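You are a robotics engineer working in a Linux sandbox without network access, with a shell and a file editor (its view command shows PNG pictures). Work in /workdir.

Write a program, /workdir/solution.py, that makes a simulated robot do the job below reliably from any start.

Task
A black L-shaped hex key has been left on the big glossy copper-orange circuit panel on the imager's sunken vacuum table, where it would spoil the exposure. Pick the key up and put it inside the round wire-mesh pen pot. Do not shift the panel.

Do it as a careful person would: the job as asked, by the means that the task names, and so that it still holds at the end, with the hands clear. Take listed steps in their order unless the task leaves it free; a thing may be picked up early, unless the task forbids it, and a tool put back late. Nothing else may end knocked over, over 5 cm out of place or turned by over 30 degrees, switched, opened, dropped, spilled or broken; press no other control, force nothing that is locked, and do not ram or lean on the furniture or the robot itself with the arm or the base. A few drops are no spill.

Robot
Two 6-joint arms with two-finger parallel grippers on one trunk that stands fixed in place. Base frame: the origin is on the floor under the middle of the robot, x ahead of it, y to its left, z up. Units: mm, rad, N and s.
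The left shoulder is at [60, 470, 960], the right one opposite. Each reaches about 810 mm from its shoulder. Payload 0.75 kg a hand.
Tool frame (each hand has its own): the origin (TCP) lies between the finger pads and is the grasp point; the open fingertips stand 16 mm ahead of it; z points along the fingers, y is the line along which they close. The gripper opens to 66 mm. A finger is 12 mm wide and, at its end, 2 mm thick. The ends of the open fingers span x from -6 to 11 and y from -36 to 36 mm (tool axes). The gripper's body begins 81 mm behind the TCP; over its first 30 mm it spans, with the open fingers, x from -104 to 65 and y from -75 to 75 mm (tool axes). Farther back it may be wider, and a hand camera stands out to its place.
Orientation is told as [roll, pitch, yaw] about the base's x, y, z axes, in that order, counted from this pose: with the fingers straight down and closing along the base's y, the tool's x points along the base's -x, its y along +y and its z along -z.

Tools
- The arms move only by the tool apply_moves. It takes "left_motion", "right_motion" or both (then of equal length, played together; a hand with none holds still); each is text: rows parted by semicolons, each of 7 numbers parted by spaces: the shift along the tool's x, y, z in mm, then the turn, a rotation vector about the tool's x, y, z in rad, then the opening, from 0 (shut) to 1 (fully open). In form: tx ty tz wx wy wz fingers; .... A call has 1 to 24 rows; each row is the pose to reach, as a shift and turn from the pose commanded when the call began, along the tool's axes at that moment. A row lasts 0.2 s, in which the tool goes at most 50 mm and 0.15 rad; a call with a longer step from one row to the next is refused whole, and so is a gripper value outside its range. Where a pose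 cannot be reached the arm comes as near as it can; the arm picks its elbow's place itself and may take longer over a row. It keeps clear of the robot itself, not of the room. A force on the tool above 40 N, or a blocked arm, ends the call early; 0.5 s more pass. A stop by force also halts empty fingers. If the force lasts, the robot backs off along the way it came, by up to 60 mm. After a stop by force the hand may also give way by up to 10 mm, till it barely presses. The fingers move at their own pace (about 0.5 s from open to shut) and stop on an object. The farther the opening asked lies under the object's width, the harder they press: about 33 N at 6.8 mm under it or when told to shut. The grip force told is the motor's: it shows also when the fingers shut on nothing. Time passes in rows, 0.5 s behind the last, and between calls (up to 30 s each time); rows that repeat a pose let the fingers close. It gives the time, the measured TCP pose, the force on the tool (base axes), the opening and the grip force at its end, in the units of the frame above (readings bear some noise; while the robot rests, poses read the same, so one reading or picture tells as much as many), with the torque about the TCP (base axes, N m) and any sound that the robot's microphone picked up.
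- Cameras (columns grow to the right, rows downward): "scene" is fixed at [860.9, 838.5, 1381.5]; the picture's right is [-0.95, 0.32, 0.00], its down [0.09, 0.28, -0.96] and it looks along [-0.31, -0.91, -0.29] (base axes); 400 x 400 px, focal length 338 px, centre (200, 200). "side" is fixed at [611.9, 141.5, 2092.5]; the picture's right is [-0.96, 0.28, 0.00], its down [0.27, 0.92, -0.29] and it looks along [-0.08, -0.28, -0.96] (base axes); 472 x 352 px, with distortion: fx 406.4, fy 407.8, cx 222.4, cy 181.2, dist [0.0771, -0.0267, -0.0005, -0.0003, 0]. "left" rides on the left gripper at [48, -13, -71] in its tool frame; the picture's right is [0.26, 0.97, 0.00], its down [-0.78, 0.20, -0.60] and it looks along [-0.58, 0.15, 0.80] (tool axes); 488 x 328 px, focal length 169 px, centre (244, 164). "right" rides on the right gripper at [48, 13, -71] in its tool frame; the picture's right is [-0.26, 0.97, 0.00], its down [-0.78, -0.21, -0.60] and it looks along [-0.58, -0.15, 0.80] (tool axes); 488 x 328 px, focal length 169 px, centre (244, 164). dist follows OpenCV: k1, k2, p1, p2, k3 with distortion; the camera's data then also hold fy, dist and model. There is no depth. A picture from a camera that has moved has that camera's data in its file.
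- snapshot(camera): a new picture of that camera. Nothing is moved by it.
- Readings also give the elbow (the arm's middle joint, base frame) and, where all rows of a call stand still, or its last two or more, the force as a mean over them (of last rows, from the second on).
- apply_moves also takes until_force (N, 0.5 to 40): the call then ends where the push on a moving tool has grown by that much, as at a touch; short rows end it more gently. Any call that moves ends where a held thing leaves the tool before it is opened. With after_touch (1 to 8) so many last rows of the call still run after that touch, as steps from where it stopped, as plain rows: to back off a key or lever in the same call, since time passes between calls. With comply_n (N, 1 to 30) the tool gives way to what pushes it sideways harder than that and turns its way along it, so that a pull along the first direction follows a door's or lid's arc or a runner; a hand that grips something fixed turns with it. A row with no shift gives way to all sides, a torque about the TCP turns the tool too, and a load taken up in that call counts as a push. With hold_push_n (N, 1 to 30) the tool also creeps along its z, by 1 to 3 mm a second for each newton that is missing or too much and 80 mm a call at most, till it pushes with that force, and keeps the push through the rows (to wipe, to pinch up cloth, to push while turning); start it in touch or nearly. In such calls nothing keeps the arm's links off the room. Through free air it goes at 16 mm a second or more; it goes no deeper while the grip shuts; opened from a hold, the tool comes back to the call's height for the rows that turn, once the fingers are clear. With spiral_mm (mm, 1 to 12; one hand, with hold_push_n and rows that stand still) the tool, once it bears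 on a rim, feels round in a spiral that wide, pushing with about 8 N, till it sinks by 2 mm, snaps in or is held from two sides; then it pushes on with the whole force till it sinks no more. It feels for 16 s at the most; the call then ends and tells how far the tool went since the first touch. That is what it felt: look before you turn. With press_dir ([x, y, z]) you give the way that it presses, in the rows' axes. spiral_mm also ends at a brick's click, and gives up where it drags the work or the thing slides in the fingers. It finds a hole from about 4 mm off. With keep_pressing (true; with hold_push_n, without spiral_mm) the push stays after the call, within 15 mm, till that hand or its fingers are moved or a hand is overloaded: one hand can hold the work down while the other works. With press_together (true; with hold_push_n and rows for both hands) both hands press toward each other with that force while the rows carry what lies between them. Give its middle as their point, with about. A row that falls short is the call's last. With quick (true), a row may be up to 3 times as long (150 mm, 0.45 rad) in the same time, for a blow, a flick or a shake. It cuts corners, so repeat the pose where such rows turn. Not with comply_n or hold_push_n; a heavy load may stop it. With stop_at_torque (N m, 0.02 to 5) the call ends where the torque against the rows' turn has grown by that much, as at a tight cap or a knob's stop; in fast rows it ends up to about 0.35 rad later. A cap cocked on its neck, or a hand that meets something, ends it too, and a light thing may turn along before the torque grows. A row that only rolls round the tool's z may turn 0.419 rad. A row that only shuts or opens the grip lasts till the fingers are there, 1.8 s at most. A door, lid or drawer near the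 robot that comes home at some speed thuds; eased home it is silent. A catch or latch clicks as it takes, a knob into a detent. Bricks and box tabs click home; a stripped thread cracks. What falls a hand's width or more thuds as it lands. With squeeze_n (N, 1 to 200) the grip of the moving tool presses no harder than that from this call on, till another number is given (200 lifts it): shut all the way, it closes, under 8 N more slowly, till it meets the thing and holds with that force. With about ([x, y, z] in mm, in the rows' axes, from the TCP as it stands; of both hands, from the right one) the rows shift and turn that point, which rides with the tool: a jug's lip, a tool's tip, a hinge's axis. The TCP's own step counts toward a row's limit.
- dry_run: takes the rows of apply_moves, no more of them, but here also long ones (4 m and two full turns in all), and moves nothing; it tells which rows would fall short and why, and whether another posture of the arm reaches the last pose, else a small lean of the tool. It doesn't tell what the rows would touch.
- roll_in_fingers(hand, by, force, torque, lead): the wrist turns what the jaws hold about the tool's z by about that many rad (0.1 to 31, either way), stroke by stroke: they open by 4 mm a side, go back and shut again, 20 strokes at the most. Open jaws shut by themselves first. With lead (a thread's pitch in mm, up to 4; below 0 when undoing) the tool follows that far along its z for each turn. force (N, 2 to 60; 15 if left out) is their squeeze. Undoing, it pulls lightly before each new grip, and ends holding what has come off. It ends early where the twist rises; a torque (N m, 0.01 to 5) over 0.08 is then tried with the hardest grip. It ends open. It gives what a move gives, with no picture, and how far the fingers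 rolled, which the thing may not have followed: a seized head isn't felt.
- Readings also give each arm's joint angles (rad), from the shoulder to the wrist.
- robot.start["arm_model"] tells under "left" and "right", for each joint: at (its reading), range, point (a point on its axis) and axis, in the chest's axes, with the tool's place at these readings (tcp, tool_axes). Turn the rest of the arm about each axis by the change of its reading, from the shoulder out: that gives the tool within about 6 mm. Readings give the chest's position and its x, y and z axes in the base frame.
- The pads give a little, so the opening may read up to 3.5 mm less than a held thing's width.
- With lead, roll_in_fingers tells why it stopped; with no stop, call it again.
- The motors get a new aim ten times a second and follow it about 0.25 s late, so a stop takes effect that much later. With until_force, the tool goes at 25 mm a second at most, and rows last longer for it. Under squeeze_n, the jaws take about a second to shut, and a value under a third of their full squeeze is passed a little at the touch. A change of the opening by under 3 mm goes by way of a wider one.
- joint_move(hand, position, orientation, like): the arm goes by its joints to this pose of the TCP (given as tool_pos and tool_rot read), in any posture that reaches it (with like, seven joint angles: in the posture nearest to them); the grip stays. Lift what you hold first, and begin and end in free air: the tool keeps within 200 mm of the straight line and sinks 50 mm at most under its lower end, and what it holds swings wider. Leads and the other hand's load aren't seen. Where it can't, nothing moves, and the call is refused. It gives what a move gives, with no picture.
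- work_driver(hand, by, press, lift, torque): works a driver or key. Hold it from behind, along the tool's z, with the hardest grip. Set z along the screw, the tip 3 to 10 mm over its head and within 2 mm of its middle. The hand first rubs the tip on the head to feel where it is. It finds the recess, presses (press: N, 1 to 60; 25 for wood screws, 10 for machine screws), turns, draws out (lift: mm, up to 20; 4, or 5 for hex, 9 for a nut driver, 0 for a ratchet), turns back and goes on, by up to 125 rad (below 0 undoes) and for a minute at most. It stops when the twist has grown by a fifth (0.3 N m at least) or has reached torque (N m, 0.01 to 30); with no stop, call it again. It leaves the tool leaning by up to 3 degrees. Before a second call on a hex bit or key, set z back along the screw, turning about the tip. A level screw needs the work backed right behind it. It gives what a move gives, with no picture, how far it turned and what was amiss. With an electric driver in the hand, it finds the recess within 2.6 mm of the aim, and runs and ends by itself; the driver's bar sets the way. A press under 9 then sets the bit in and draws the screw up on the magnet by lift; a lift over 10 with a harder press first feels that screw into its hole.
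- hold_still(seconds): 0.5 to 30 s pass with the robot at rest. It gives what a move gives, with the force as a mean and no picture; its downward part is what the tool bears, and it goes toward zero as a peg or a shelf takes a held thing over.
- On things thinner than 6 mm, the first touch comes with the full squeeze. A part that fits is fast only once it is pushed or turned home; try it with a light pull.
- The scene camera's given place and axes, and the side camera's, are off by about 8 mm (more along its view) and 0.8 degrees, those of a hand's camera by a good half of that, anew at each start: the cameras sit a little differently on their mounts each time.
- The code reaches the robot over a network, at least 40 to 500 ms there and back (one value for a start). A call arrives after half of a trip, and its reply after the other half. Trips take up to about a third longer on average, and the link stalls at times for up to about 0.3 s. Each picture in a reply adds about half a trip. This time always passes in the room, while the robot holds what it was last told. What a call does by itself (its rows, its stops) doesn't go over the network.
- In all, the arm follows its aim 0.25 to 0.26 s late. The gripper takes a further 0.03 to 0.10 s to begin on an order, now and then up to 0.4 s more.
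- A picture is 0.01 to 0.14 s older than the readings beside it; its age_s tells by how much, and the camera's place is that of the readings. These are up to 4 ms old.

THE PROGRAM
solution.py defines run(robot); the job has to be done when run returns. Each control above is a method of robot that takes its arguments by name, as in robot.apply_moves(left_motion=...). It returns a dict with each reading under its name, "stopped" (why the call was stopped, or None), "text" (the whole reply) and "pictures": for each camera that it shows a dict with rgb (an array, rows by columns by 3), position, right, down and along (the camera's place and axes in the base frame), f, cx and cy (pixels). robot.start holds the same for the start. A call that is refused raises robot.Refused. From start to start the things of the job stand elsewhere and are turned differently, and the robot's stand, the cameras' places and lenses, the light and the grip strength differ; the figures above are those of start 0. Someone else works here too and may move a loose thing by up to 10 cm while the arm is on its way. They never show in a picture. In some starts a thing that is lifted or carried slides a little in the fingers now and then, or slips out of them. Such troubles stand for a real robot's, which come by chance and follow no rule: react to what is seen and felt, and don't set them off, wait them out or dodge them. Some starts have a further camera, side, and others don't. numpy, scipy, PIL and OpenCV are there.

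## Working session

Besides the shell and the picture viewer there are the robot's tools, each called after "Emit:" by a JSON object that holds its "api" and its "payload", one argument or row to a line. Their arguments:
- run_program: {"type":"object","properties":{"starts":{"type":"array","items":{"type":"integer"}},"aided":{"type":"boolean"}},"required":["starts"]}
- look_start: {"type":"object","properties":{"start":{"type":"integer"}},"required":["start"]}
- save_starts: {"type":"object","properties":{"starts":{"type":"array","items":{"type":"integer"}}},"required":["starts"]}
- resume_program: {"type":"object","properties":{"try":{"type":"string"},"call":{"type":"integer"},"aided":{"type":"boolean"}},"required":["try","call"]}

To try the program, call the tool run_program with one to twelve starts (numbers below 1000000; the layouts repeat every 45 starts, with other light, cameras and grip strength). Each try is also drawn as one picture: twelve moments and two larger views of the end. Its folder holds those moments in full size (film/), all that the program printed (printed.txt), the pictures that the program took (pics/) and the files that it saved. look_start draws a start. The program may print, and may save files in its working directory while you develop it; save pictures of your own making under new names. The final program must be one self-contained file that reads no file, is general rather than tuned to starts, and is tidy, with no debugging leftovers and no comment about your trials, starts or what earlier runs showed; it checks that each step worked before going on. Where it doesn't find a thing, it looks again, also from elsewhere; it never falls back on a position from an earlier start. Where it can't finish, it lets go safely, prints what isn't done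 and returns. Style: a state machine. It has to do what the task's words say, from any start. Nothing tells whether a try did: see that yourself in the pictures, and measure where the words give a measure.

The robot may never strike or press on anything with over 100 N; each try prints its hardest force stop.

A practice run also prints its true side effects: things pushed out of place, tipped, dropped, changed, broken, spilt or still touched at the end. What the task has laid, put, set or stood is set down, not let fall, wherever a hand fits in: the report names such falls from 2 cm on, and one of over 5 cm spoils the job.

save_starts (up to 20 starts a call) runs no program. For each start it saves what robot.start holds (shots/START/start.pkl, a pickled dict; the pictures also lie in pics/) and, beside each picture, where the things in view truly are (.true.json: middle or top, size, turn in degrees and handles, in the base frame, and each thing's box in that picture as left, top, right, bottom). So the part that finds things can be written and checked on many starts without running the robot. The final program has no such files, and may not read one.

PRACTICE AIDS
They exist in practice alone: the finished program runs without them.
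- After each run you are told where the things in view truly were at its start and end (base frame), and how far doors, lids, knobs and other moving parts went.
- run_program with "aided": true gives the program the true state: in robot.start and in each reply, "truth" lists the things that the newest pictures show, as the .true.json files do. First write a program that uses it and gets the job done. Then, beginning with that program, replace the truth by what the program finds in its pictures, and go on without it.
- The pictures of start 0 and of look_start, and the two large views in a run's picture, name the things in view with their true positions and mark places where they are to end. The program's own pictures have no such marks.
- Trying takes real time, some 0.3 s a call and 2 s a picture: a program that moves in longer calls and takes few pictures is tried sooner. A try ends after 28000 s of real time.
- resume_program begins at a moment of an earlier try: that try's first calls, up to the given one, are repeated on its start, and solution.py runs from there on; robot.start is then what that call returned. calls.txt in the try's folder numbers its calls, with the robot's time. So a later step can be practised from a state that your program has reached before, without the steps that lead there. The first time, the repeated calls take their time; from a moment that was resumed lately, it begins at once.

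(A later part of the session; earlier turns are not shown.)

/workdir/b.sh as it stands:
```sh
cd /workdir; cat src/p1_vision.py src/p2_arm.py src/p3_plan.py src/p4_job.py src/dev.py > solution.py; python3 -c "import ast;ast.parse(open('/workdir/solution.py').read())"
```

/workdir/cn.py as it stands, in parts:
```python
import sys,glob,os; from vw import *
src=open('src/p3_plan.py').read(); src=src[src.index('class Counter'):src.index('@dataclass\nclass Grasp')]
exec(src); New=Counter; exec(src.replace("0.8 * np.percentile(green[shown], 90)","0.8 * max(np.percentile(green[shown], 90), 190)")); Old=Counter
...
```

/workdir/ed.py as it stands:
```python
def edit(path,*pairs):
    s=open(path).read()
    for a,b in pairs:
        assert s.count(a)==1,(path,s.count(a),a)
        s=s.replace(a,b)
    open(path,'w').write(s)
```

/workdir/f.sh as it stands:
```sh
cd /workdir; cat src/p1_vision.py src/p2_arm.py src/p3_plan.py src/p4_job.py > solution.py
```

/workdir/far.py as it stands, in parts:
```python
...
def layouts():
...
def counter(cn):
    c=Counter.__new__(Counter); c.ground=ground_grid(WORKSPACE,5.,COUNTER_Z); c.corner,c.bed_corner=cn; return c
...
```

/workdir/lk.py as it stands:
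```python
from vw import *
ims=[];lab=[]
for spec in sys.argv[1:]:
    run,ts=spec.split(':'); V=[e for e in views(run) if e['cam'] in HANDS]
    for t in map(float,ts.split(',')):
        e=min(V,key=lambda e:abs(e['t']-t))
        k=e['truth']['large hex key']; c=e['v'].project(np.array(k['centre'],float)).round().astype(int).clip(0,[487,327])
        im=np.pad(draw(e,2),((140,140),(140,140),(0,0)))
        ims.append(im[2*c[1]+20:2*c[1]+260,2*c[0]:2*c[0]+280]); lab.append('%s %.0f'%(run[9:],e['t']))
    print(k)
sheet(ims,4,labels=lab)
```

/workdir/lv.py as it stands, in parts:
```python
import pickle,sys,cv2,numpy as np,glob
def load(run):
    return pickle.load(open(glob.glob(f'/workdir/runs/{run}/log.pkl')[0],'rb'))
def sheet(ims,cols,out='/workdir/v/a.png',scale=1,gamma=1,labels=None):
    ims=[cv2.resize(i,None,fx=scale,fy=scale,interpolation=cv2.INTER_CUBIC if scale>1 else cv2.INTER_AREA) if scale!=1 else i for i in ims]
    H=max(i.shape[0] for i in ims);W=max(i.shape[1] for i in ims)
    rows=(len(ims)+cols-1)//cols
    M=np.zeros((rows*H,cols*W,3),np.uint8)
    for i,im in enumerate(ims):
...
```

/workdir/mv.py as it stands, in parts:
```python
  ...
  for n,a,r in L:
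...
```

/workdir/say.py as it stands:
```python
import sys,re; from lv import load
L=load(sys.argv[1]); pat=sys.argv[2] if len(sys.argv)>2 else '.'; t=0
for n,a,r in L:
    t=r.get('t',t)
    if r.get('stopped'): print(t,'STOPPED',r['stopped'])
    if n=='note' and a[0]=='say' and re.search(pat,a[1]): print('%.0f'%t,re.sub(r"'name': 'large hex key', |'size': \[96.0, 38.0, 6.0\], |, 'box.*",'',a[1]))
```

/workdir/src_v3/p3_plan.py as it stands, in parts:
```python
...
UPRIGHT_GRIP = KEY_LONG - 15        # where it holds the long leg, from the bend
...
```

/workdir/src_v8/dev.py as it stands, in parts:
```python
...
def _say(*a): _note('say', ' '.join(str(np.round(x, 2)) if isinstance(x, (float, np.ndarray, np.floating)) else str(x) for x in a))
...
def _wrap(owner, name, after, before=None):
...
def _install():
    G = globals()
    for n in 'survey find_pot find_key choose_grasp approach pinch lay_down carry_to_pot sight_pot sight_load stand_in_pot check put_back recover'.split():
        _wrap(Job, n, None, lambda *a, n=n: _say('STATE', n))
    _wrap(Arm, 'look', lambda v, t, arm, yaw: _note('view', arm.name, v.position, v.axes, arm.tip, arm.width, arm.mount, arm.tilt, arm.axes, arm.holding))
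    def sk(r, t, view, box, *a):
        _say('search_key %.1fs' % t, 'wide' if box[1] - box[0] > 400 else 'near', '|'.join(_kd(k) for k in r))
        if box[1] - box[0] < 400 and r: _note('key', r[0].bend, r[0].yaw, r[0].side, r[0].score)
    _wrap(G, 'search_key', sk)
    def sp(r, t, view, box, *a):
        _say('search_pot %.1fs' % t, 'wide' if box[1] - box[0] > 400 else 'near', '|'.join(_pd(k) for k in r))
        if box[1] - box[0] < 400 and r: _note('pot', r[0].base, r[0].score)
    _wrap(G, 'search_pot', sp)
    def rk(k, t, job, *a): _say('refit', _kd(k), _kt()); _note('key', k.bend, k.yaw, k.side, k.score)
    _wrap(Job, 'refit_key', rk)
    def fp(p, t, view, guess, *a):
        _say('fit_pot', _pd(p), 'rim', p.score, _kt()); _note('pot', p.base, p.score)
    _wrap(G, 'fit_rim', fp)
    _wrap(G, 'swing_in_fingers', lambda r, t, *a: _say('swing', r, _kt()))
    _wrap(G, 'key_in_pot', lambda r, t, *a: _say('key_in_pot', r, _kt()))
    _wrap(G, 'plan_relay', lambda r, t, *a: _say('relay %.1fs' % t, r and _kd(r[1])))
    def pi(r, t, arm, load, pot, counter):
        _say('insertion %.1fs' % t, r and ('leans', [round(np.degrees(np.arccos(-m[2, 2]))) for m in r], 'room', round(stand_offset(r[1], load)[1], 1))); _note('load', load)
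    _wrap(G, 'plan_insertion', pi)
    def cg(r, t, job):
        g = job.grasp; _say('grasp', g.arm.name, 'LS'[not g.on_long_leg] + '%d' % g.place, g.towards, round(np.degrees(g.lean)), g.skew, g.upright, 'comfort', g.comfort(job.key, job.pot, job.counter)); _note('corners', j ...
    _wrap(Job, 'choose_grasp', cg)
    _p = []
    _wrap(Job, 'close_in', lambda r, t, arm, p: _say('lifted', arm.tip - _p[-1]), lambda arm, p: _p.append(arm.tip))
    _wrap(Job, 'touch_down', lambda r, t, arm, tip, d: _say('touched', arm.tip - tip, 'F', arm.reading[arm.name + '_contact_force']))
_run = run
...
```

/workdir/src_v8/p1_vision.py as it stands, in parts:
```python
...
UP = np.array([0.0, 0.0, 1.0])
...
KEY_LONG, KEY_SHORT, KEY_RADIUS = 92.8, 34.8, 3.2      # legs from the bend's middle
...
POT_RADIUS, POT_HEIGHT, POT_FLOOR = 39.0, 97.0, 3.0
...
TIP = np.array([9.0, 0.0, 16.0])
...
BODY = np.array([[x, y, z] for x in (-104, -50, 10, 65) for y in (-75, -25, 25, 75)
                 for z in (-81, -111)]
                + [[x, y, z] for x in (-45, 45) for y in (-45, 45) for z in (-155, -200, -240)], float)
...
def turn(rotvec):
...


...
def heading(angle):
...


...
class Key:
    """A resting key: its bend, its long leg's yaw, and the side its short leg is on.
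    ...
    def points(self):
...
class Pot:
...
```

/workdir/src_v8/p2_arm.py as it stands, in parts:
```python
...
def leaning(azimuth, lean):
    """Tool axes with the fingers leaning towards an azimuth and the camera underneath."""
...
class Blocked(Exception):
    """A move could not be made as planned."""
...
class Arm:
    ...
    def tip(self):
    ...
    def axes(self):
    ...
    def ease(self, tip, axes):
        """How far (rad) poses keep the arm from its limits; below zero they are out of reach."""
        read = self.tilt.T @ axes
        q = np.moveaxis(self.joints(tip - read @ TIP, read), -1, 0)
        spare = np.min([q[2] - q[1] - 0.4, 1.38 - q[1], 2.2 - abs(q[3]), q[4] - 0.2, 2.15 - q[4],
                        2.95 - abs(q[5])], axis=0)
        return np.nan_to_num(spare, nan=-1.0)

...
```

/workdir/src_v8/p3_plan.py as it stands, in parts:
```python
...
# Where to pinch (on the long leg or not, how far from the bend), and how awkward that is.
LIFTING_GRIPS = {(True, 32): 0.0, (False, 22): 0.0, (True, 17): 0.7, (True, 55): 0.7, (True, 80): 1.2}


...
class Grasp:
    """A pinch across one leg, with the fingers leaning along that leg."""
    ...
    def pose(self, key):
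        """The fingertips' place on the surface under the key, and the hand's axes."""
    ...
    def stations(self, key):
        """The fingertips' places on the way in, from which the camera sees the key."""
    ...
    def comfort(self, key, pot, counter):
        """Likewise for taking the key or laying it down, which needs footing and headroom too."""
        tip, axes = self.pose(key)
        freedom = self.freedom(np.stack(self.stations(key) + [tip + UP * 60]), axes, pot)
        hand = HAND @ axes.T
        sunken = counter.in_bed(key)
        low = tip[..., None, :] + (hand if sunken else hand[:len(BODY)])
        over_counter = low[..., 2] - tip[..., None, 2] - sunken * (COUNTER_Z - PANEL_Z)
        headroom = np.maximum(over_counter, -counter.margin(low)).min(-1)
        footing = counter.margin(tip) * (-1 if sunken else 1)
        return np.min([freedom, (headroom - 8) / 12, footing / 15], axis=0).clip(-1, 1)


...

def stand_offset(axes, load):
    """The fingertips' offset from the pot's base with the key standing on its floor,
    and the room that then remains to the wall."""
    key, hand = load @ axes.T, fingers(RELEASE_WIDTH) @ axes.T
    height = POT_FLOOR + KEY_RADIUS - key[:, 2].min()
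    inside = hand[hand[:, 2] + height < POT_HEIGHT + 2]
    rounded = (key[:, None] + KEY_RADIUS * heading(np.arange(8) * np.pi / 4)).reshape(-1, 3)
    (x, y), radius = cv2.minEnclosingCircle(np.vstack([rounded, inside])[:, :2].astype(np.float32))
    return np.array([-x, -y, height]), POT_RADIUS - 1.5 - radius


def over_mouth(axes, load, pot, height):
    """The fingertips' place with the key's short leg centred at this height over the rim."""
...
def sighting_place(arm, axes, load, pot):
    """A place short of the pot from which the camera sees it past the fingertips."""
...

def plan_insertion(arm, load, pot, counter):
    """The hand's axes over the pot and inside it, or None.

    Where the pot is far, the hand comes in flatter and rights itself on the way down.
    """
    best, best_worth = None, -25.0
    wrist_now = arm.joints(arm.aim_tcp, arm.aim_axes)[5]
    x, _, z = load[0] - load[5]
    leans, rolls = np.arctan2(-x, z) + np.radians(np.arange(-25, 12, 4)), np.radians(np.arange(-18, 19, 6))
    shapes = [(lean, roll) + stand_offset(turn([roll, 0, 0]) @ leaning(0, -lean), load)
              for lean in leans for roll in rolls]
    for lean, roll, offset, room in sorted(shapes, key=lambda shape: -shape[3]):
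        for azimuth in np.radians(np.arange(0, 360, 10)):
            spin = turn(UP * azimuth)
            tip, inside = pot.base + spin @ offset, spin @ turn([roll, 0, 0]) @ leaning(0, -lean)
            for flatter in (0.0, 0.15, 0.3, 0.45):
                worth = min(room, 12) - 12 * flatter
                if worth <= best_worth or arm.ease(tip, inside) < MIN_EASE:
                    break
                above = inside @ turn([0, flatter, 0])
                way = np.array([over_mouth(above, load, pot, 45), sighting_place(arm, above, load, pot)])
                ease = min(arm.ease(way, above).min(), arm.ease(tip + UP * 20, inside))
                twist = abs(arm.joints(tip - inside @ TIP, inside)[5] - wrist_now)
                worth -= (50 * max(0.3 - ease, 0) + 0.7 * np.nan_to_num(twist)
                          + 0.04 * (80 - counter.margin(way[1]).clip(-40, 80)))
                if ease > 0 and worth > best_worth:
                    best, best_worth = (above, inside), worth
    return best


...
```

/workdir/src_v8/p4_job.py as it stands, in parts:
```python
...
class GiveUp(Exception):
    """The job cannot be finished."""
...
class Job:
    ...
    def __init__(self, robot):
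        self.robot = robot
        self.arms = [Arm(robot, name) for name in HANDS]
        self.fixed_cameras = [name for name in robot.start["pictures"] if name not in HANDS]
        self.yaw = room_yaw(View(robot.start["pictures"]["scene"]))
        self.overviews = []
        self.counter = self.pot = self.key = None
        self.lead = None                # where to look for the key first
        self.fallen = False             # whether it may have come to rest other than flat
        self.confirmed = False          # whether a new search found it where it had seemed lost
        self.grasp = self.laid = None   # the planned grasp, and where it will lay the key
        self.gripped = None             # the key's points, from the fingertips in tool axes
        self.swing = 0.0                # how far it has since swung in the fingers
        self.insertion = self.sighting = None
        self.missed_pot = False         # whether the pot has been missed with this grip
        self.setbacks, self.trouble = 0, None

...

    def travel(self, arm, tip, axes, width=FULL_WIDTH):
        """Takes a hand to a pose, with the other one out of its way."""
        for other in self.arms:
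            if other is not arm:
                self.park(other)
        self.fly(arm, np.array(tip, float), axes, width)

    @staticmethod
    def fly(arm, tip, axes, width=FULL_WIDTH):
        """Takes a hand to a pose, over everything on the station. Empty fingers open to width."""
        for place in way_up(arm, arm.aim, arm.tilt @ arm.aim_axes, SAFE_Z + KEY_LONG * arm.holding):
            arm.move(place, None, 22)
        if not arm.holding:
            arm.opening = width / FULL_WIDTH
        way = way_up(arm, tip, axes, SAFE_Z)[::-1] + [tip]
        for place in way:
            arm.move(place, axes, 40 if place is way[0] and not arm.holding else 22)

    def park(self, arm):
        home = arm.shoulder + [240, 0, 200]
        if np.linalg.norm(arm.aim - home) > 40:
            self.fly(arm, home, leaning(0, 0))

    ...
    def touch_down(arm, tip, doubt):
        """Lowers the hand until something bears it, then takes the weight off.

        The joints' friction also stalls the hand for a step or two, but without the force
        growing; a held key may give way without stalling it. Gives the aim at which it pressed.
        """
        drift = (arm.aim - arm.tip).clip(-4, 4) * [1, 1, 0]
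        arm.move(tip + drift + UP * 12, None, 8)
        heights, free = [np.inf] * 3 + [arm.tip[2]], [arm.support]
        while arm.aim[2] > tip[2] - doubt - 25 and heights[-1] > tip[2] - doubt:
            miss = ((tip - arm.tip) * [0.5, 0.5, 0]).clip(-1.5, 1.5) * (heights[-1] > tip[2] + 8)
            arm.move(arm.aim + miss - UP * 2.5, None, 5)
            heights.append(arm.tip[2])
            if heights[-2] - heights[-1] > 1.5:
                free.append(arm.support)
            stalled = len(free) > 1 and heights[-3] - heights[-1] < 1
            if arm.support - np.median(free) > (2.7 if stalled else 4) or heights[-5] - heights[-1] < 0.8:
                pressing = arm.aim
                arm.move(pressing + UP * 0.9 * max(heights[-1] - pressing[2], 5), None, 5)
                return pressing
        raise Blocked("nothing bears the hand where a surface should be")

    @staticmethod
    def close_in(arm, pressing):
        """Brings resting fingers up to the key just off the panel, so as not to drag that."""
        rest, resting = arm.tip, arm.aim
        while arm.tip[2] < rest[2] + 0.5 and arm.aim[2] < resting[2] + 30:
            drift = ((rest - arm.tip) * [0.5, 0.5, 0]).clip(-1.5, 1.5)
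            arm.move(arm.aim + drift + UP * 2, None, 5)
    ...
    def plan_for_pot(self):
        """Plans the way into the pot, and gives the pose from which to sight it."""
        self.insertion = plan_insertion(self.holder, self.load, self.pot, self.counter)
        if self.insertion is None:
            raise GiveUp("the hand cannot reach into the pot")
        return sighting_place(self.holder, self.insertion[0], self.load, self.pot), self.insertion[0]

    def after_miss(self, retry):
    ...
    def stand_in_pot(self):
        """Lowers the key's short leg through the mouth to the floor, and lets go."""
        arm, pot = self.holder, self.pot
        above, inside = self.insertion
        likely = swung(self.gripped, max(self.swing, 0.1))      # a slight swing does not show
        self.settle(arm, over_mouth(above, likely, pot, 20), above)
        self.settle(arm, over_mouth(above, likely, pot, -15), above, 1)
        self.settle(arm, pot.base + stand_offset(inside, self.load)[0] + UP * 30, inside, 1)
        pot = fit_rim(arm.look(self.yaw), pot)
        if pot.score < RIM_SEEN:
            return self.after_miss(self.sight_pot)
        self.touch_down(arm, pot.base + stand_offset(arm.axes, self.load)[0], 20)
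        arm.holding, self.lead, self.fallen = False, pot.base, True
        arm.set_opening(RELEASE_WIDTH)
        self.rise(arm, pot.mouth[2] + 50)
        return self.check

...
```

```bash
cd /workdir && cat > e_.py <<'E'
from ed import edit
edit('src/p2_arm.py',
("""        spare = np.min([q[2] - q[1] - 0.4, 1.38 - q[1], 2.2 - abs(q[3]), q[4] - 0.2, 2.15 - q[4],
                        2.95 - abs(q[5])], axis=0)""",
"""        spare = np.min([0.7 * (q[2] - q[1] - 0.25), 1.38 - q[1], 2.2 - abs(q[3]), q[4] - 0.2,
                        2.15 - q[4], 2.95 - abs(q[5])], axis=0)"""))
edit('src/p3_plan.py',
("""LIFTING_GRIPS = {(True, 32): 0.0, (False, 22): 0.0, (True, 17): 0.7, (True, 55): 0.7, (True, 80): 1.2}
""","""LIFTING_GRIPS = {(True, 32): 0.0, (False, 22): 0.0, (True, 17): 0.7, (True, 55): 0.7, (True, 80): 1.2,
                 (False, 17): 1.2}
"""),
("""        freedom = self.freedom(np.stack(self.stations(key) + [tip + UP * 60]), axes, pot)""",
"""        lifted = tip + UP * 45 - 20 * axes[:, 2]
        freedom = self.freedom(np.stack(self.stations(key) + [lifted]), axes, pot)"""),
('''def stand_offset(axes, load):
    """The fingertips' offset from the pot's base with the key standing on its floor,
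    and the room that then remains to the wall."""''',
'''def stand_offset(axes, load, short):
    """The fingertips' offset from the pot's base with the key this much short of standing
    on its floor, and the room that then remains to the wall."""'''),
("height = POT_FLOOR + KEY_RADIUS - key[:, 2].min()","height = POT_FLOOR + KEY_RADIUS + short - key[:, 2].min()"),
("def plan_insertion(arm, load, pot, counter):","def plan_insertion(arm, load, short, pot, counter):"),
("""    leans, rolls = np.arctan2(-x, z) + np.radians(np.arange(-25, 12, 4)), np.radians(np.arange(-18, 19, 6))
    shapes = [(lean, roll) + stand_offset(turn([roll, 0, 0]) @ leaning(0, -lean), load)
              for lean in leans for roll in rolls]""",
"""    leans = np.arctan2(-x, z) + np.radians(np.arange(-25, 12 + 0.5 * short, 4))
    shapes = [(lean, roll) + stand_offset(turn([roll, 0, 0]) @ leaning(0, -lean), load, short)
              for lean in leans for roll in np.radians(np.arange(-18, 19, 6))]"""))
edit('src/p4_job.py',
("""        self.insertion = self.sighting = None
""","""        self.insertion = self.sighting = None
        self.short = 0.0                # by which the hand cannot reach down to the pot's floor
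"""),
('''    @staticmethod
    def touch_down(arm, tip, doubt):
        """Lowers the hand until something bears it, then takes the weight off.

        The joints' friction also stalls the hand for a step or two, but without the force
        growing; a held key may give way without stalling it. Gives the aim at which it pressed.
        """''','''    @staticmethod
    def lower(arm, tip, doubt):
        """Lowers the hand to doubt under the tip. If something bears it before, it takes the
        weight off and gives the aim at which it pressed.

        The joints' friction also stalls the hand for a step or two, but without the force
        growing; a held key may give way without stalling it.
        """'''),
('''                return pressing
        raise Blocked("nothing bears the hand where a surface should be")
''','''                return pressing
        return None

    def touch_down(self, arm, tip, doubt):
        pressing = self.lower(arm, tip, doubt)
        if pressing is None:
            raise Blocked("nothing bears the hand where a surface should be")
        return pressing
'''),
('''        self.insertion = plan_insertion(self.holder, self.load, self.pot, self.counter)
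        if self.insertion is None:
            raise GiveUp("the hand cannot reach into the pot")
        return sighting_place(self.holder, self.insertion[0], self.load, self.pot), self.insertion[0]
''','''        for self.short in (0.0, 15.0, 27.0):
            self.insertion = plan_insertion(self.holder, self.load, self.short, self.pot, self.counter)
            if self.insertion is not None:
                above = self.insertion[0]
                return sighting_place(self.holder, above, self.load, self.pot), above
        raise GiveUp("the hand cannot reach into the pot")
'''),
("stand_offset(inside, self.load)[0] + UP * 30","stand_offset(inside, self.load, self.short)[0] + UP * 30"),
('''        self.touch_down(arm, pot.base + stand_offset(arm.axes, self.load)[0], 20)
''','''        place = pot.base + stand_offset(arm.axes, self.load, self.short)[0]
        if self.short:
            self.lower(arm, place, 0)
        else:
            self.touch_down(arm, place, 20)
'''))
edit('src/dev.py',
("def pi(r, t, arm, load, pot, counter):","def pi(r, t, arm, load, short, pot, counter):"),
("_say('insertion %.1fs' % t, r and","_say('insertion %.1fs' % t, short, r and"),
("stand_offset(r[1], load)[1]","stand_offset(r[1], load, short)[1]"),
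("_wrap(Job, 'touch_down',","_wrap(Job, 'lower',"))
E
python3 e_.py && cat > far2.py <<'E'
from far import *
LY=layouts(); k,p,pan,cn=LY[7]; c=counter(cn); arm=arms[0]
key=Key(np.array([455,-82,903.2]),np.pi/2,-1)
for lean in (45,39,50):
    g=Grasp(arm,True,UPRIGHT_GRIP,-1,np.radians(lean),0,True); tip,axes=g.pose(key); load_=(key.points()-tip)@axes
    arm.aim_axes=axes; arm.aim_tcp=tip+UP*40-axes@TIP
    print('lean',lean)
    for d in range(660,800,10):
        pot=Pot(np.r_[(arm.shoulder+heading(-0.46)*d)[:2],900.]); t0=time.time()
        for short in (0,15,27):
            r=plan_insertion(arm,load_,short,pot,c)
            if r is not None: break
        if r is None: print('  ',d,None); break
        off,room=stand_offset(r[1],load_,short); t=pot.base+off
        print('  ',d,short,[round(np.degrees(np.arccos(-m[2,2]))) for m in r],'room %.1f ease %.2f %.2f'%(room,arm.ease(t,r[1]),arm.ease(t+UP*30,r[1])),'body %.0f'%((t+(BODY-TIP)@r[1].T)[:,2].min()-900),'over %.0f'%((over_mouth(r[0],load_,pot,-15)+(BODY-TIP)@r[0].T)[:,2].min()-900),'%.1fs'%(time.time()-t0))
E
export OMP_NUM_THREADS=1; timeout 560 python3 far2.py & timeout 560 python3 far.py 0 12; wait
```

```text
lean 45
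   660 0 [53, 44] room 9.0 ease 0.33 0.28 body 71 over 127 0.1s
   670 0 [53, 44] room 9.0 ease 0.30 0.23 body 71 over 127 0.1s
   680 0 [57, 48] room 5.9 ease 0.33 0.26 body 60 over 117 0.1s
   690 0 [61, 52] room 1.9 ease 0.34 0.28 body 50 over 106 0.2s
   700 0 [61, 52] room 1.9 ease 0.31 0.25 body 50 over 106 0.2s
   710 0 [61, 52] room 1.9 ease 0.24 0.17 body 50 over 106 0.2s
   720 0 [61, 52] room 1.9 ease 0.16 0.06 body 50 over 106 0.2s
   730 0 [65, 56] room -6.3 ease 0.12 0.02 body 39 over 95 0.2s
   740 15 [65, 57] room 12.0 ease 0.24 0.16 body 50 over 90 0.4s
   750 15 [65, 57] room 12.0 ease 0.15 0.05 body 50 over 90 0.4s
   760 15 [69, 61] room 5.5 ease 0.12 0.01 body 39 over 80 0.4s
   770 27 [77, 68] room 11.5 ease 0.25 0.19 body 33 over 62 0.6s
   780 27 [77, 69] room 12.2 ease 0.17 0.17 body 29 over 58 0.6s
   790 27 [77, 69] room 12.3 ease 0.14 0.06 body 29 over 58 0.6s
lean 39
   660 0 [55, 46] room 10.1 ease 0.37 0.31 body 66 over 123 0.1s
   670 0 [55, 46] room 10.1 ease 0.33 0.26 body 66 over 123 0.1s
   680 0 [59, 50] room 6.7 ease 0.34 0.27 body 56 over 113 0.1s
   690 0 [59, 50] room 6.7 ease 0.28 0.25 body 56 over 113 0.1s
   700 0 [59, 50] room 6.7 ease 0.25 0.17 body 56 over 113 0.1s
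   710 0 [63, 54] room 1.9 ease 0.25 0.17 body 46 over 103 0.2s
   720 0 [63, 54] room 1.9 ease 0.16 0.07 body 46 over 103 0.2s
   730 0 [63, 55] room -1.5 ease 0.10 -0.02 body 41 over 98 0.2s
   740 15 [67, 59] room 13.9 ease 0.25 0.18 body 46 over 88 0.4s
   750 15 [68, 60] room 11.3 ease 0.20 0.12 body 41 over 83 0.4s
   760 15 [68, 60] room 11.3 ease 0.10 -0.02 body 41 over 83 0.4s
   770 15 [75, 66] room 1.1 ease 0.10 0.01 body 30 over 71 0.4s
   780 27 [83, 75] room 11.6 ease 0.23 0.17 body 13 over 43 0.6s
   790 27 [79, 71] room 13.7 ease 0.12 0.11 body 23 over 53 0.6s
lean 50
   660 0 [52, 43] room 7.8 ease 0.33 0.28 body 73 over 129 0.2s
   670 0 [52, 43] room 7.8 ease 0.31 0.24 body 73 over 129 0.1s
   680 0 [56, 47] room 4.3 ease 0.33 0.26 body 62 over 118 0.2s
   690 0 [56, 47] room 4.3 ease 0.26 0.18 body 62 over 118 0.2s
   700 0 [56, 47] room 4.3 ease 0.23 0.16 body 62 over 118 0.2s
   710 0 [56, 47] room 4.3 ease 0.16 0.05 body 62 over 118 0.2s
   720 0 [60, 51] room -1.4 ease 0.14 0.03 body 51 over 106 0.2s
   730 15 [64, 56] room 8.6 ease 0.29 0.23 body 51 over 91 0.4s
   740 15 [64, 56] room 8.6 ease 0.22 0.14 body 51 over 91 0.4s
   750 15 [64, 56] room 8.6 ease 0.13 0.02 body 51 over 91 0.4s
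   760 15 [69, 61] room -3.6 ease 0.12 0.01 body 35 over 75 0.4s
   770 27 [73, 64] room 11.5 ease 0.19 0.19 body 36 over 64 0.6s
   780 27 [73, 64] room 11.5 ease 0.18 0.10 body 36 over 64 0.6s
   790 None
41 492 100s
640 n 19 fail 0 weak 0 median 1.00
650 n 19 fail 0 weak 0 median 1.00
660 n 39 fail 0 weak 0 median 1.00
670 n 27 fail 0 weak 0 median 1.00
680 n 24 fail 0 weak 0 median 1.00
690 n 21 fail 0 weak 0 median 1.00
700 n 13 fail 0 weak 0 median 1.00
710 n 22 fail 0 weak 0 median 1.00
720 n 13 fail 0 weak 0 median 0.90
730 n 16 fail 0 weak 0 median 0.82
740 n 6 fail 0 weak 0 median 0.68
750 n 6 fail 0 weak 0 median 0.48
760 n 7 fail 0 weak 0 median 0.46
770 n 3 fail 1 weak 3 median 0.02
780 n 2 fail 1 weak 1 median -0.31
790 n 2 fail 2 weak 2 median -1.00
800 n 1 fail 1 weak 1 median -1.00
fail 0.01016260162601626
```

```bash
cd /workdir && bash b.sh
```

```text
(no output)
```

Emit:
{"api": "run_program", "payload": {
  "starts": [430162,647931],
  "aided": true
}}

```text
start 430162: the program ran to its end; ended at 222 s after 142 calls; force stops 0; side effects: none; picture: runs/039_start430162/film.png
truly, at the start (base frame, mm): large hex key middle [647.0, -118.0, 878.0], turned -90.0 degrees; pen pot middle [631.0, 131.0, 950.0], turned 138.0 degrees; circuit panel middle [791.0, -248.0, 874.0], turned -90.0 degrees
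truly, at the end (base frame, mm): large hex key middle [556.0, -121.0, 878.0], turned -67.0 degrees; pen pot middle [631.0, 131.0, 950.0], turned 138.0 degrees; circuit panel middle [791.0, -248.0, 874.0], turned -90.0 degrees; cordless mouse middle [498.0, -720.0, 920.0], turned -96.0 degrees; vacuum switch middle [400.0, -670.0, 801.0], turned to 0.0 degrees (shut 0.0, open 90.0); hard mouse mat middle [506.0, -747.0, 901.0], turned -89.0 degrees
truly, parts that move: vacuum switch turns from 0 (shut) to 90 (open) degrees: 0 at the start, 0 to 0 on the way, 0 at the end; panel cleaner switch turns from 0 (shut) to 60 (open) degrees: 0 at the start, 0 to 0 on the way, 0 at the end; vacuum table slides from 0 (shut) to 760 (open) mm: 0 at the start, 0 to 0 on the way, 0 at the end; number pad zero key slides from 0 (shut) to 2 (open) mm: -0 at the start, -0 to -0 on the way, -0 at the end; imager start button slides from 0 (shut) to 4 (open) mm: -0 at the start, -0 to -0 on the way, -0 at the end
Not done: the hex key is not in the pen pot; the hex key was not found.

start 647931: the program ran to its end; ended at 181 s after 135 calls; force stops 0; side effects: none; picture: runs/039_start647931/film.png
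truly, at the start (base frame, mm): large hex key middle [645.0, -80.0, 877.0], turned -90.0 degrees; pen pot middle [450.0, 327.0, 949.0], turned 55.0 degrees; circuit panel middle [789.0, -210.0, 873.0], turned -90.0 degrees; cordless mouse middle [448.0, -720.0, 920.0], turned -96.0 degrees; hard mouse mat middle [456.0, -747.0, 901.0], turned -89.0 degrees; vacuum switch middle [350.0, -670.0, 801.0], turned to 0.0 degrees (shut 0.0, open 90.0)
truly, at the end (base frame, mm): large hex key middle [470.0, 328.0, 952.0], turned -172.0 degrees; pen pot middle [450.0, 327.0, 949.0], turned 55.0 degrees; circuit panel middle [789.0, -210.0, 873.0], turned -90.0 degrees; cordless mouse middle [448.0, -720.0, 920.0], turned -96.0 degrees; hard mouse mat middle [456.0, -747.0, 901.0], turned -89.0 degrees; vacuum switch middle [350.0, -670.0, 801.0], turned to 0.0 degrees (shut 0.0, open 90.0)
truly, parts that move: vacuum switch turns from 0 (shut) to 90 (open) degrees: 0 at the start, 0 to 0 on the way, 0 at the end; vacuum table slides from 0 (shut) to 760 (open) mm: 0 at the start, 0 to 0 on the way, -0 at the end
The hex key stands in the pen pot.
```

```bash
cd /workdir && python3 summ2.py '039*' | cut -c1-600; python3 say.py 039_start430162 | cut -c1-200 | head -60; python3 mv.py 039_start430162
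```

```text
039_start430162 222s FIND_P@14 P0.72 FIND_K@25 |r S22 1 43 0 c1.0 .64 .16 FIND_K@64 EXC find_key GiveUp('the hex key was not found') {}
039_start647931 181s FIND_P@10 P0.77 FIND_K@20 |r S22 1 52 0 c0.92 .40 .61 |r S22 1 37 0 c1.0 .55 .55 .63 T[1.6,0.7,4.5] .39 L[0.2,1.4,0.,] T[0.9,0.8,2.1] .88 FIND_P@110 P0.76 |l L77 -1 45 0 c1.0 .91 .86 .86 T[0.1,-1.1,3.7] .61 P0.73 rim0.92 T[0.2,0.3,7.2] P0.70 area15 P0.75 area126 {}
0 STATE survey
14 STATE find_pot
14 search_pot 0.6s wide [649. 173. 879.] s1.18|[653. 159. 903.] s0.39|[655. -56. 892.] s0.25
14 search_pot 0.7s wide [630. 134. 901.] s0.45|[ 300. -239.  902.] s0.21|[ 367. -245.  898.] s0.10
14 search_pot 0.6s wide [642. 131. 889.] s0.52|[554.  48. 897.] s0.20|[367. 485. 892.] s0.17
14 search_pot 0.6s wide [629. 131. 900.] s0.69|[840.  47. 895.] s0.37|[559. 534. 883.] s0.25
14 search_pot 0.6s wide [ 679. -491.  889.] s0.21|[ 542. -154.  904.] s0.06|[ 729. -378.  897.] s0.06
14 search_pot 0.6s wide [638. 137. 893.] s0.50|[556. -24. 891.] s0.18|[716. 231. 892.] s0.08
25 search_pot 0.3s near [634. 126. 904.] s0.72|[787.  42. 890.] s0.32|[779.  16. 894.] s0.29
25 STATE find_key
25 search_key 2.2s wide [ 652. -178.  877.] 90 -1 s0.70|[536.  99. 877.] 277 +1 s-0.08|[541. 105. 877.] 350 -1 s-0.11|[544.   5. 877.] 9 +1 s-0.18|[542.  50. 877.] 6 -1 s-0.23
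25 search_key 2.2s wide [ 625. -158.  877.] 90 -1 s0.68|[518. 293. 902.] 314 -1 s0.02|[513.  73. 876.] 355 -1 s0.01|[ 512. -460.  903.] 84 -1 s-0.01|[432. 214. 904.] 38 +1 s-0.17
25 search_key 2.2s wide [379. 443. 904.] 69 +1 s0.17|[751.  65. 877.] 184 -1 s0.13|[713.  71. 898.] 77 -1 s0.05|[714.  65. 877.] 356 +1 s-0.14|[719.  62. 874.] 183 -1 s-0.14
25 search_key 2.2s wide [ 633. -163.  876.] 91 -1 s0.83|[529.  64. 878.] 357 -1 s0.23|[810.  62. 897.] 103 -1 s0.15|[497. 518. 906.] 355 +1 s0.11|[811. 111. 901.] 133 +1 s-0.02
25 search_key 2.2s wide [ 632. -164.  875.] 88 -1 s0.66|[ 820. -465.  878.] 153 -1 s0.29|[ 733. -421.  877.] 333 -1 s0.21|[ 624. -157.  876.] 344 +1 s0.16|[ 655. -163.  883.] 90 +1 s0.15
25 search_key 2.3s wide [ 633. -165.  874.] 90 -1 s0.70|[528.  35. 879.] 358 +1 s0.24|[786. 319. 900.] 279 -1 s0.21|[531.  66. 873.] 3 -1 s0.07|[653.  94. 879.] 354 +1 s-0.14
47 search_key 0.8s near [ 636. -162.  873.] 90 -1 s0.47|[523.  41. 878.] 355 -1 s0.37|[522. -20. 881.] 359 +1 s0.24|[526.  37. 877.] 265 +1 s0.23|[680.  40. 879.] 186 +1 s0.08
52 search_key 0.8s near [ 635. -161.  874.] 90 -1 s0.74|[520.  42. 875.] 357 +1 s0.32|[518.  -9. 873.] 273 +1 s0.27|[526.  37. 879.] 265 +1 s0.24|[ 517. -143.  879.] 85 +1 s0.19
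52 STATE choose_grasp
52 relay 1.0s [ 450. -110.  903.] 90 -1 s0.00
52 grasp right S22 1 43 0 False comfort 1.0
52 STATE approach
60 refit [ 632. -165.  873.] 91 -1 s0.64 TRUE [647.0, -118.0, 878.0] yaw -90.0 tilt 0
64 search_key 0.8s near [ 582. -133.  867.] 34 -1 s0.33|[ 601. -119.  884.] 304 +1 s0.20|[ 712. -295.  870.] 141 +1 s0.20|[ 643. -142.  876.] 92 +1 s0.12|[ 596. -225.  880.] 266 +1 s0.09
64 refit [ 646. -164.  876.] 97 -1 s0.16 TRUE [556.0, -121.0, 878.0] yaw -67.0 tilt 0
64 STATE find_key
71 search_key 0.8s near [523.  35. 880.] 357 +1 s0.38|[527.  34. 879.] 266 +1 s0.36|[ 562. -167.  874.] 113 -1 s0.35|[523. -14. 876.] 357 -1 s0.21|[659.  43. 878.] 186 +1 s0.09
76 search_key 0.8s near [ 559. -172.  879.] 114 -1 s0.40|[630.  44. 873.] 282 -1 s0.21|[630.  44. 873.] 282 -1 s0.21|[572.  39. 880.] 352 -1 s0.15|[569.  45. 873.] 254 +1 s0.09
76 search_key 2.3s wide [ 543. -513.  879.] 96 -1 s-0.09|[535. 102. 876.] 278 +1 s-0.11|[ 597. -471.  876.] 99 +1 s-0.13|[541. 107. 876.] 348 -1 s-0.16|[542.  49. 877.] 6 -1 s-0.25
76 search_key 2.3s wide [513.  73. 876.] 355 -1 s0.02|[ 512. -460.  904.] 84 -1 s-0.00|[ 546. -160.  878.] 101 -1 s-0.05|[ 513. -203.  904.] 275 -1 s-0.23|[ 404. -134.  901.] 7 +1 s-0.28
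90 search_key 0.8s near [535.  63. 880.] 265 +1 s0.17|[529.  60. 877.] 1 -1 s0.15|[763.  65. 882.] 183 -1 s0.07|[696.  64. 879.] 183 -1 s0.05|[670.  60. 872.] 182 -1 s0.04
95 search_key 0.8s near [521.  65. 879.] 359 -1 s0.42|[522.  62. 877.] 267 +1 s0.35|[520.  31. 870.] 2 -1 s0.20|[518.  40. 877.] 272 +1 s0.16|[519.  77. 871.] 271 +1 s0.14
100 search_key 0.7s near [528.  59. 874.] 273 +1 s0.23|[530.  59. 873.] 1 -1 s0.17|[669.  62. 875.] 183 -1 s0.09|[624.  64. 878.] 358 +1 s0.03|[682.  61. 881.] 177 -1 s-0.04
110 search_key 0.8s near [575.  37. 877.] 358 +1 s-0.02|[562. 126. 878.] 280 +1 s-0.05|[582.  69. 878.] 356 +1 s-0.05|[617.  69. 877.] 356 -1 s-0.07|[643.  59. 879.] 5 -1 s-0.21
114 search_key 0.9s near [ 524. -323.  875.] 267 -1 s0.26|[ 519. -359.  876.] 3 -1 s0.05|[ 520. -391.  877.] 358 -1 s-0.04|[ 443. -331.  904.] 4 -1 s-0.10|[ 431. -354.  901.] 346 +1 s-0.13
120 search_key 0.9s near [ 546. -161.  880.] 100 -1 s0.25|[517.  75. 899.] 272 +1 s0.07|[518.  71. 902.] 270 +1 s0.04|[521. 111. 904.] 266 +1 s0.03|[538.  17. 872.] 86 +1 s-0.07
124 search_key 0.9s near [ 397. -387.  902.] 357 -1 s0.32|[ 534. -128.  881.] 15 +1 s0.18|[ 513. -111.  906.] 200 +1 s0.15|[ 530. -290.  876.] 90 +1 s0.07|[522. -83. 877.] 293 +1 s-0.06
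134 search_key 0.9s near [520.  -4. 877.] 270 +1 s0.36|[516.  97. 901.] 274 +1 s0.26|[518.  97. 898.] 358 -1 s0.23|[671.  57. 878.] 168 -1 s0.08|[518.  75. 882.] 4 -1 s0.05
139 search_key 0.9s near [525.  62. 878.] 274 +1 s0.18|[525.  34. 880.] 4 -1 s0.15|[527.  62. 879.] 1 -1 s0.14|[671. 153. 903.] 183 +1 s-0.01|[595.  96. 899.] 181 -1 s-0.13
148 search_key 0.8s near [ 519. -569.  875.] 4 +1 s0.42|[ 516. -559.  881.] 85 -1 s0.37|[ 521. -484.  877.] 3 -1 s0.31|[ 521. -505.  873.] 354 -1 s0.24|[ 521. -508.  870.] 265 +1 s0.16
153 search_key 0.7s near [ 520. -562.  874.] 89 -1 s0.31|[ 520. -529.  885.] 0 +1 s0.27|[ 522. -563.  873.] 1 +1 s0.24|[ 523. -479.  874.] 357 -1 s0.22|[ 522. -529.  875.] 91 -1 s0.18
158 search_key 0.7s near [ 533. -572.  867.] 88 -1 s0.11|[ 539. -508.  878.] 96 -1 s0.07|[ 530. -505.  880.] 360 -1 s0.03|[ 528. -558.  879.] 355 +1 s-0.01|[ 534. -598.  875.] 92 -1 s-0.02
164 search_key 0.7s near [366.  29. 904.] 347 -1 s0.22|[393. -56. 900.] 271 +1 s0.20|[390. -58. 903.] 6 -1 s0.19|[388. -34. 902.] 275 -1 s0.17|[354. -15. 903.] 342 +1 s0.06
169 search_key 0.7s near [ 392. -345.  903.] 271 +1 s0.18|[ 408. -201.  902.] 357 -1 s0.11|[ 411. -252.  898.] 1 +1 s0.08|[ 379. -348.  904.] 356 -1 s0.08|[ 375. -185.  902.] 314 +1 s0.03
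177 search_key 0.7s near [623. 168. 903.] 229 +1 s0.21|[820. 291. 903.] 149 -1 s0.12|[673. 119. 903.] 173 +1 s0.07|[694.  78. 900.] 116 +1 s0.05|[692.  70. 902.] 112 +1 s-0.11
182 search_key 0.7s near [383. 111. 899.] 350 -1 s0.19|[382.  59. 904.] 9 +1 s0.18|[453. 173. 906.] 211 +1 s0.16|[395. 141. 903.] 264 +1 s0.10|[401. 189. 899.] 354 -1 s0.03
188 search_key 0.7s near [380. 254. 903.] 339 -1 s0.18|[378. 275. 904.] 359 -1 s0.16|[626. 176. 902.] 229 +1 s0.04|[594. 144. 900.] 273 +1 s-0.06|[594. 113. 894.] 343 +1 s-0.12
195 search_key 0.7s near [ 355. -512.  903.] 46 -1 s0.20|[ 417. -347.  904.] 56 +1 s0.16|[ 374. -533.  902.] 41 +1 s0.14|[ 380. -565.  901.] 5 +1 s0.11|[ 381. -288.  903.] 358 -1 s0.01
203 search_key 0.7s near [377. 125. 914.] 23 +1 s0.27|[366. 160. 898.] 16 -1 s0.23|[369. 115. 902.] 355 +1 s0.14|[419. 199. 902.] 67 -1 s0.11|[458. 181. 902.] 151 -1 s-0.02
208 search_key 0.9s near [702. 514. 901.] 354 +1 s0.21|[768. 505. 904.] 279 -1 s0.18|[693. 515. 902.] 270 -1 s0.16|[614. 540. 897.] 294 +1 s0.13|[648. 509. 902.] 286 +1 s0.12
213 search_key 0.9s near [386. 396. 901.] 358 -1 s0.30|[565. 540. 903.] 298 -1 s0.26|[536. 502. 900.] 179 -1 s0.19|[385. 399. 901.] 1 -1 s0.17|[385. 366. 900.] 358 +1 s0.13
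218 search_key 0.7s near [428. 537. 904.] 291 -1 s0.29|[378. 489. 905.] 281 -1 s0.22|[405. 527. 903.] 296 +1 s0.22|[398. 387. 902.] 265 +1 s0.13|[388. 528. 902.] 277 +1 s0.12
218 EXC find_key GiveUp('the hex key was not found')
039_start430162 60..62 approach large hex key [ 647. -118.  878.] -> [ 556. -121.  878.] L [ 313.  469. 1174.] R [ 626. -163.  924.]
```

```bash
cd /workdir && cat vw.py; python3 lk.py 039_start430162:64,71,76,120,124
```

```text
import sys; sys.path.insert(0,'src')
from p1_vision import *; from lv import *
def views(run):
    L=load(run); out=[];t=0; tr={}
    for i,(n,a,r) in enumerate(L):
        t=r.get('t',t)
        now={x['name']:x for x in r.get('truth') or []}; tr={**tr,**now}
        if n=='snapshot':
            v=View(r['pictures'][a['camera']]); e=dict(v=v,cam=a['camera'],t=t,truth=tr,now=now,marks=[],pic=r['pictures'][a['camera']],run=run); out.append(e)
        if n=='note' and a[0] in('view','sview'):
            if a[0]=='sview': e=[o for o in out if o['pic']['rgb'] is a[8]['rgb']][0]
            v=e['v']; e.update(tip=a[4],width=a[5],mount=a[6],tilt=a[7],kind=a[0],holding=len(a)>9 and a[9])
            v.position=a[6] if a[6] is not None else np.array([48,13 if a[1]=='right' else -13,-70.]); s=1 if a[1]=='left' else -1
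            c0=L[0][2]; R=Rotation.from_euler('xyz',c0[a[1]+'_tool_rot']).as_matrix()@np.diag([-1.,1,-1]); v.axes=R.T@View(c0['pictures'][a[1]]).axes
            for side in(-1,1):
                for solid in(FINGER,CARRIAGE): v.hide((solid+[0,max(a[5],0)/2,0])*[1,side,1])
            v.position,v.axes=a[2],a[3]
        if n=='note' and a[0] in('key','pot'): e['marks'].append(a)
    return out
def draw(e,S=1,marks=None):
    v=e['v'];im=cv2.resize(v.rgb.astype('uint8'),None,fx=S,fy=S,interpolation=cv2.INTER_CUBIC)
    def line(X,c):
        uv=(v.project(X)+.5)*S-.5; uv=uv[np.isfinite(uv).all(1)]
        if len(uv): cv2.polylines(im,[(uv*8).clip(-1e6,1e6).astype(np.int32)],False,c,1,cv2.LINE_AA,3)
    for a in (e['marks'] if marks is None else marks):
        if a[0]=='key':
            k=Key(a[1],a[2],a[3]); line([k.bend+k.long_way*KEY_LONG,k.bend,k.bend+k.short_way*KEY_SHORT],(0,255,255))
        else:
            for h in(2,POT_HEIGHT): line(a[1]+UP*h+POT_RADIUS*heading(np.linspace(0,6.3,50)),(0,160,255))
    return im
if __name__=='__main__':
    V=[];rows=328
    for spec in sys.argv[1:]:
        if spec.isdigit(): rows=int(spec); continue
        run,t0,t1=spec.split(':'); V+=[e for e in views(run) if float(t0)<=e['t']<=float(t1) and e['cam'] in HANDS]
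    sheet([draw(e)[:rows] for e in V],4,labels=['%s %s %.0f'%(e['run'][9:],e['cam'],e['t']) for e in V],scale=.85)
{'name': 'large hex key', 'centre': [556.0, -121.0, 878.0], 'size': [96.0, 38.0, 6.0], 'yaw': -67.0, 'tilt': 0, 'foot_top_z': [875.0, 881.0]}
```

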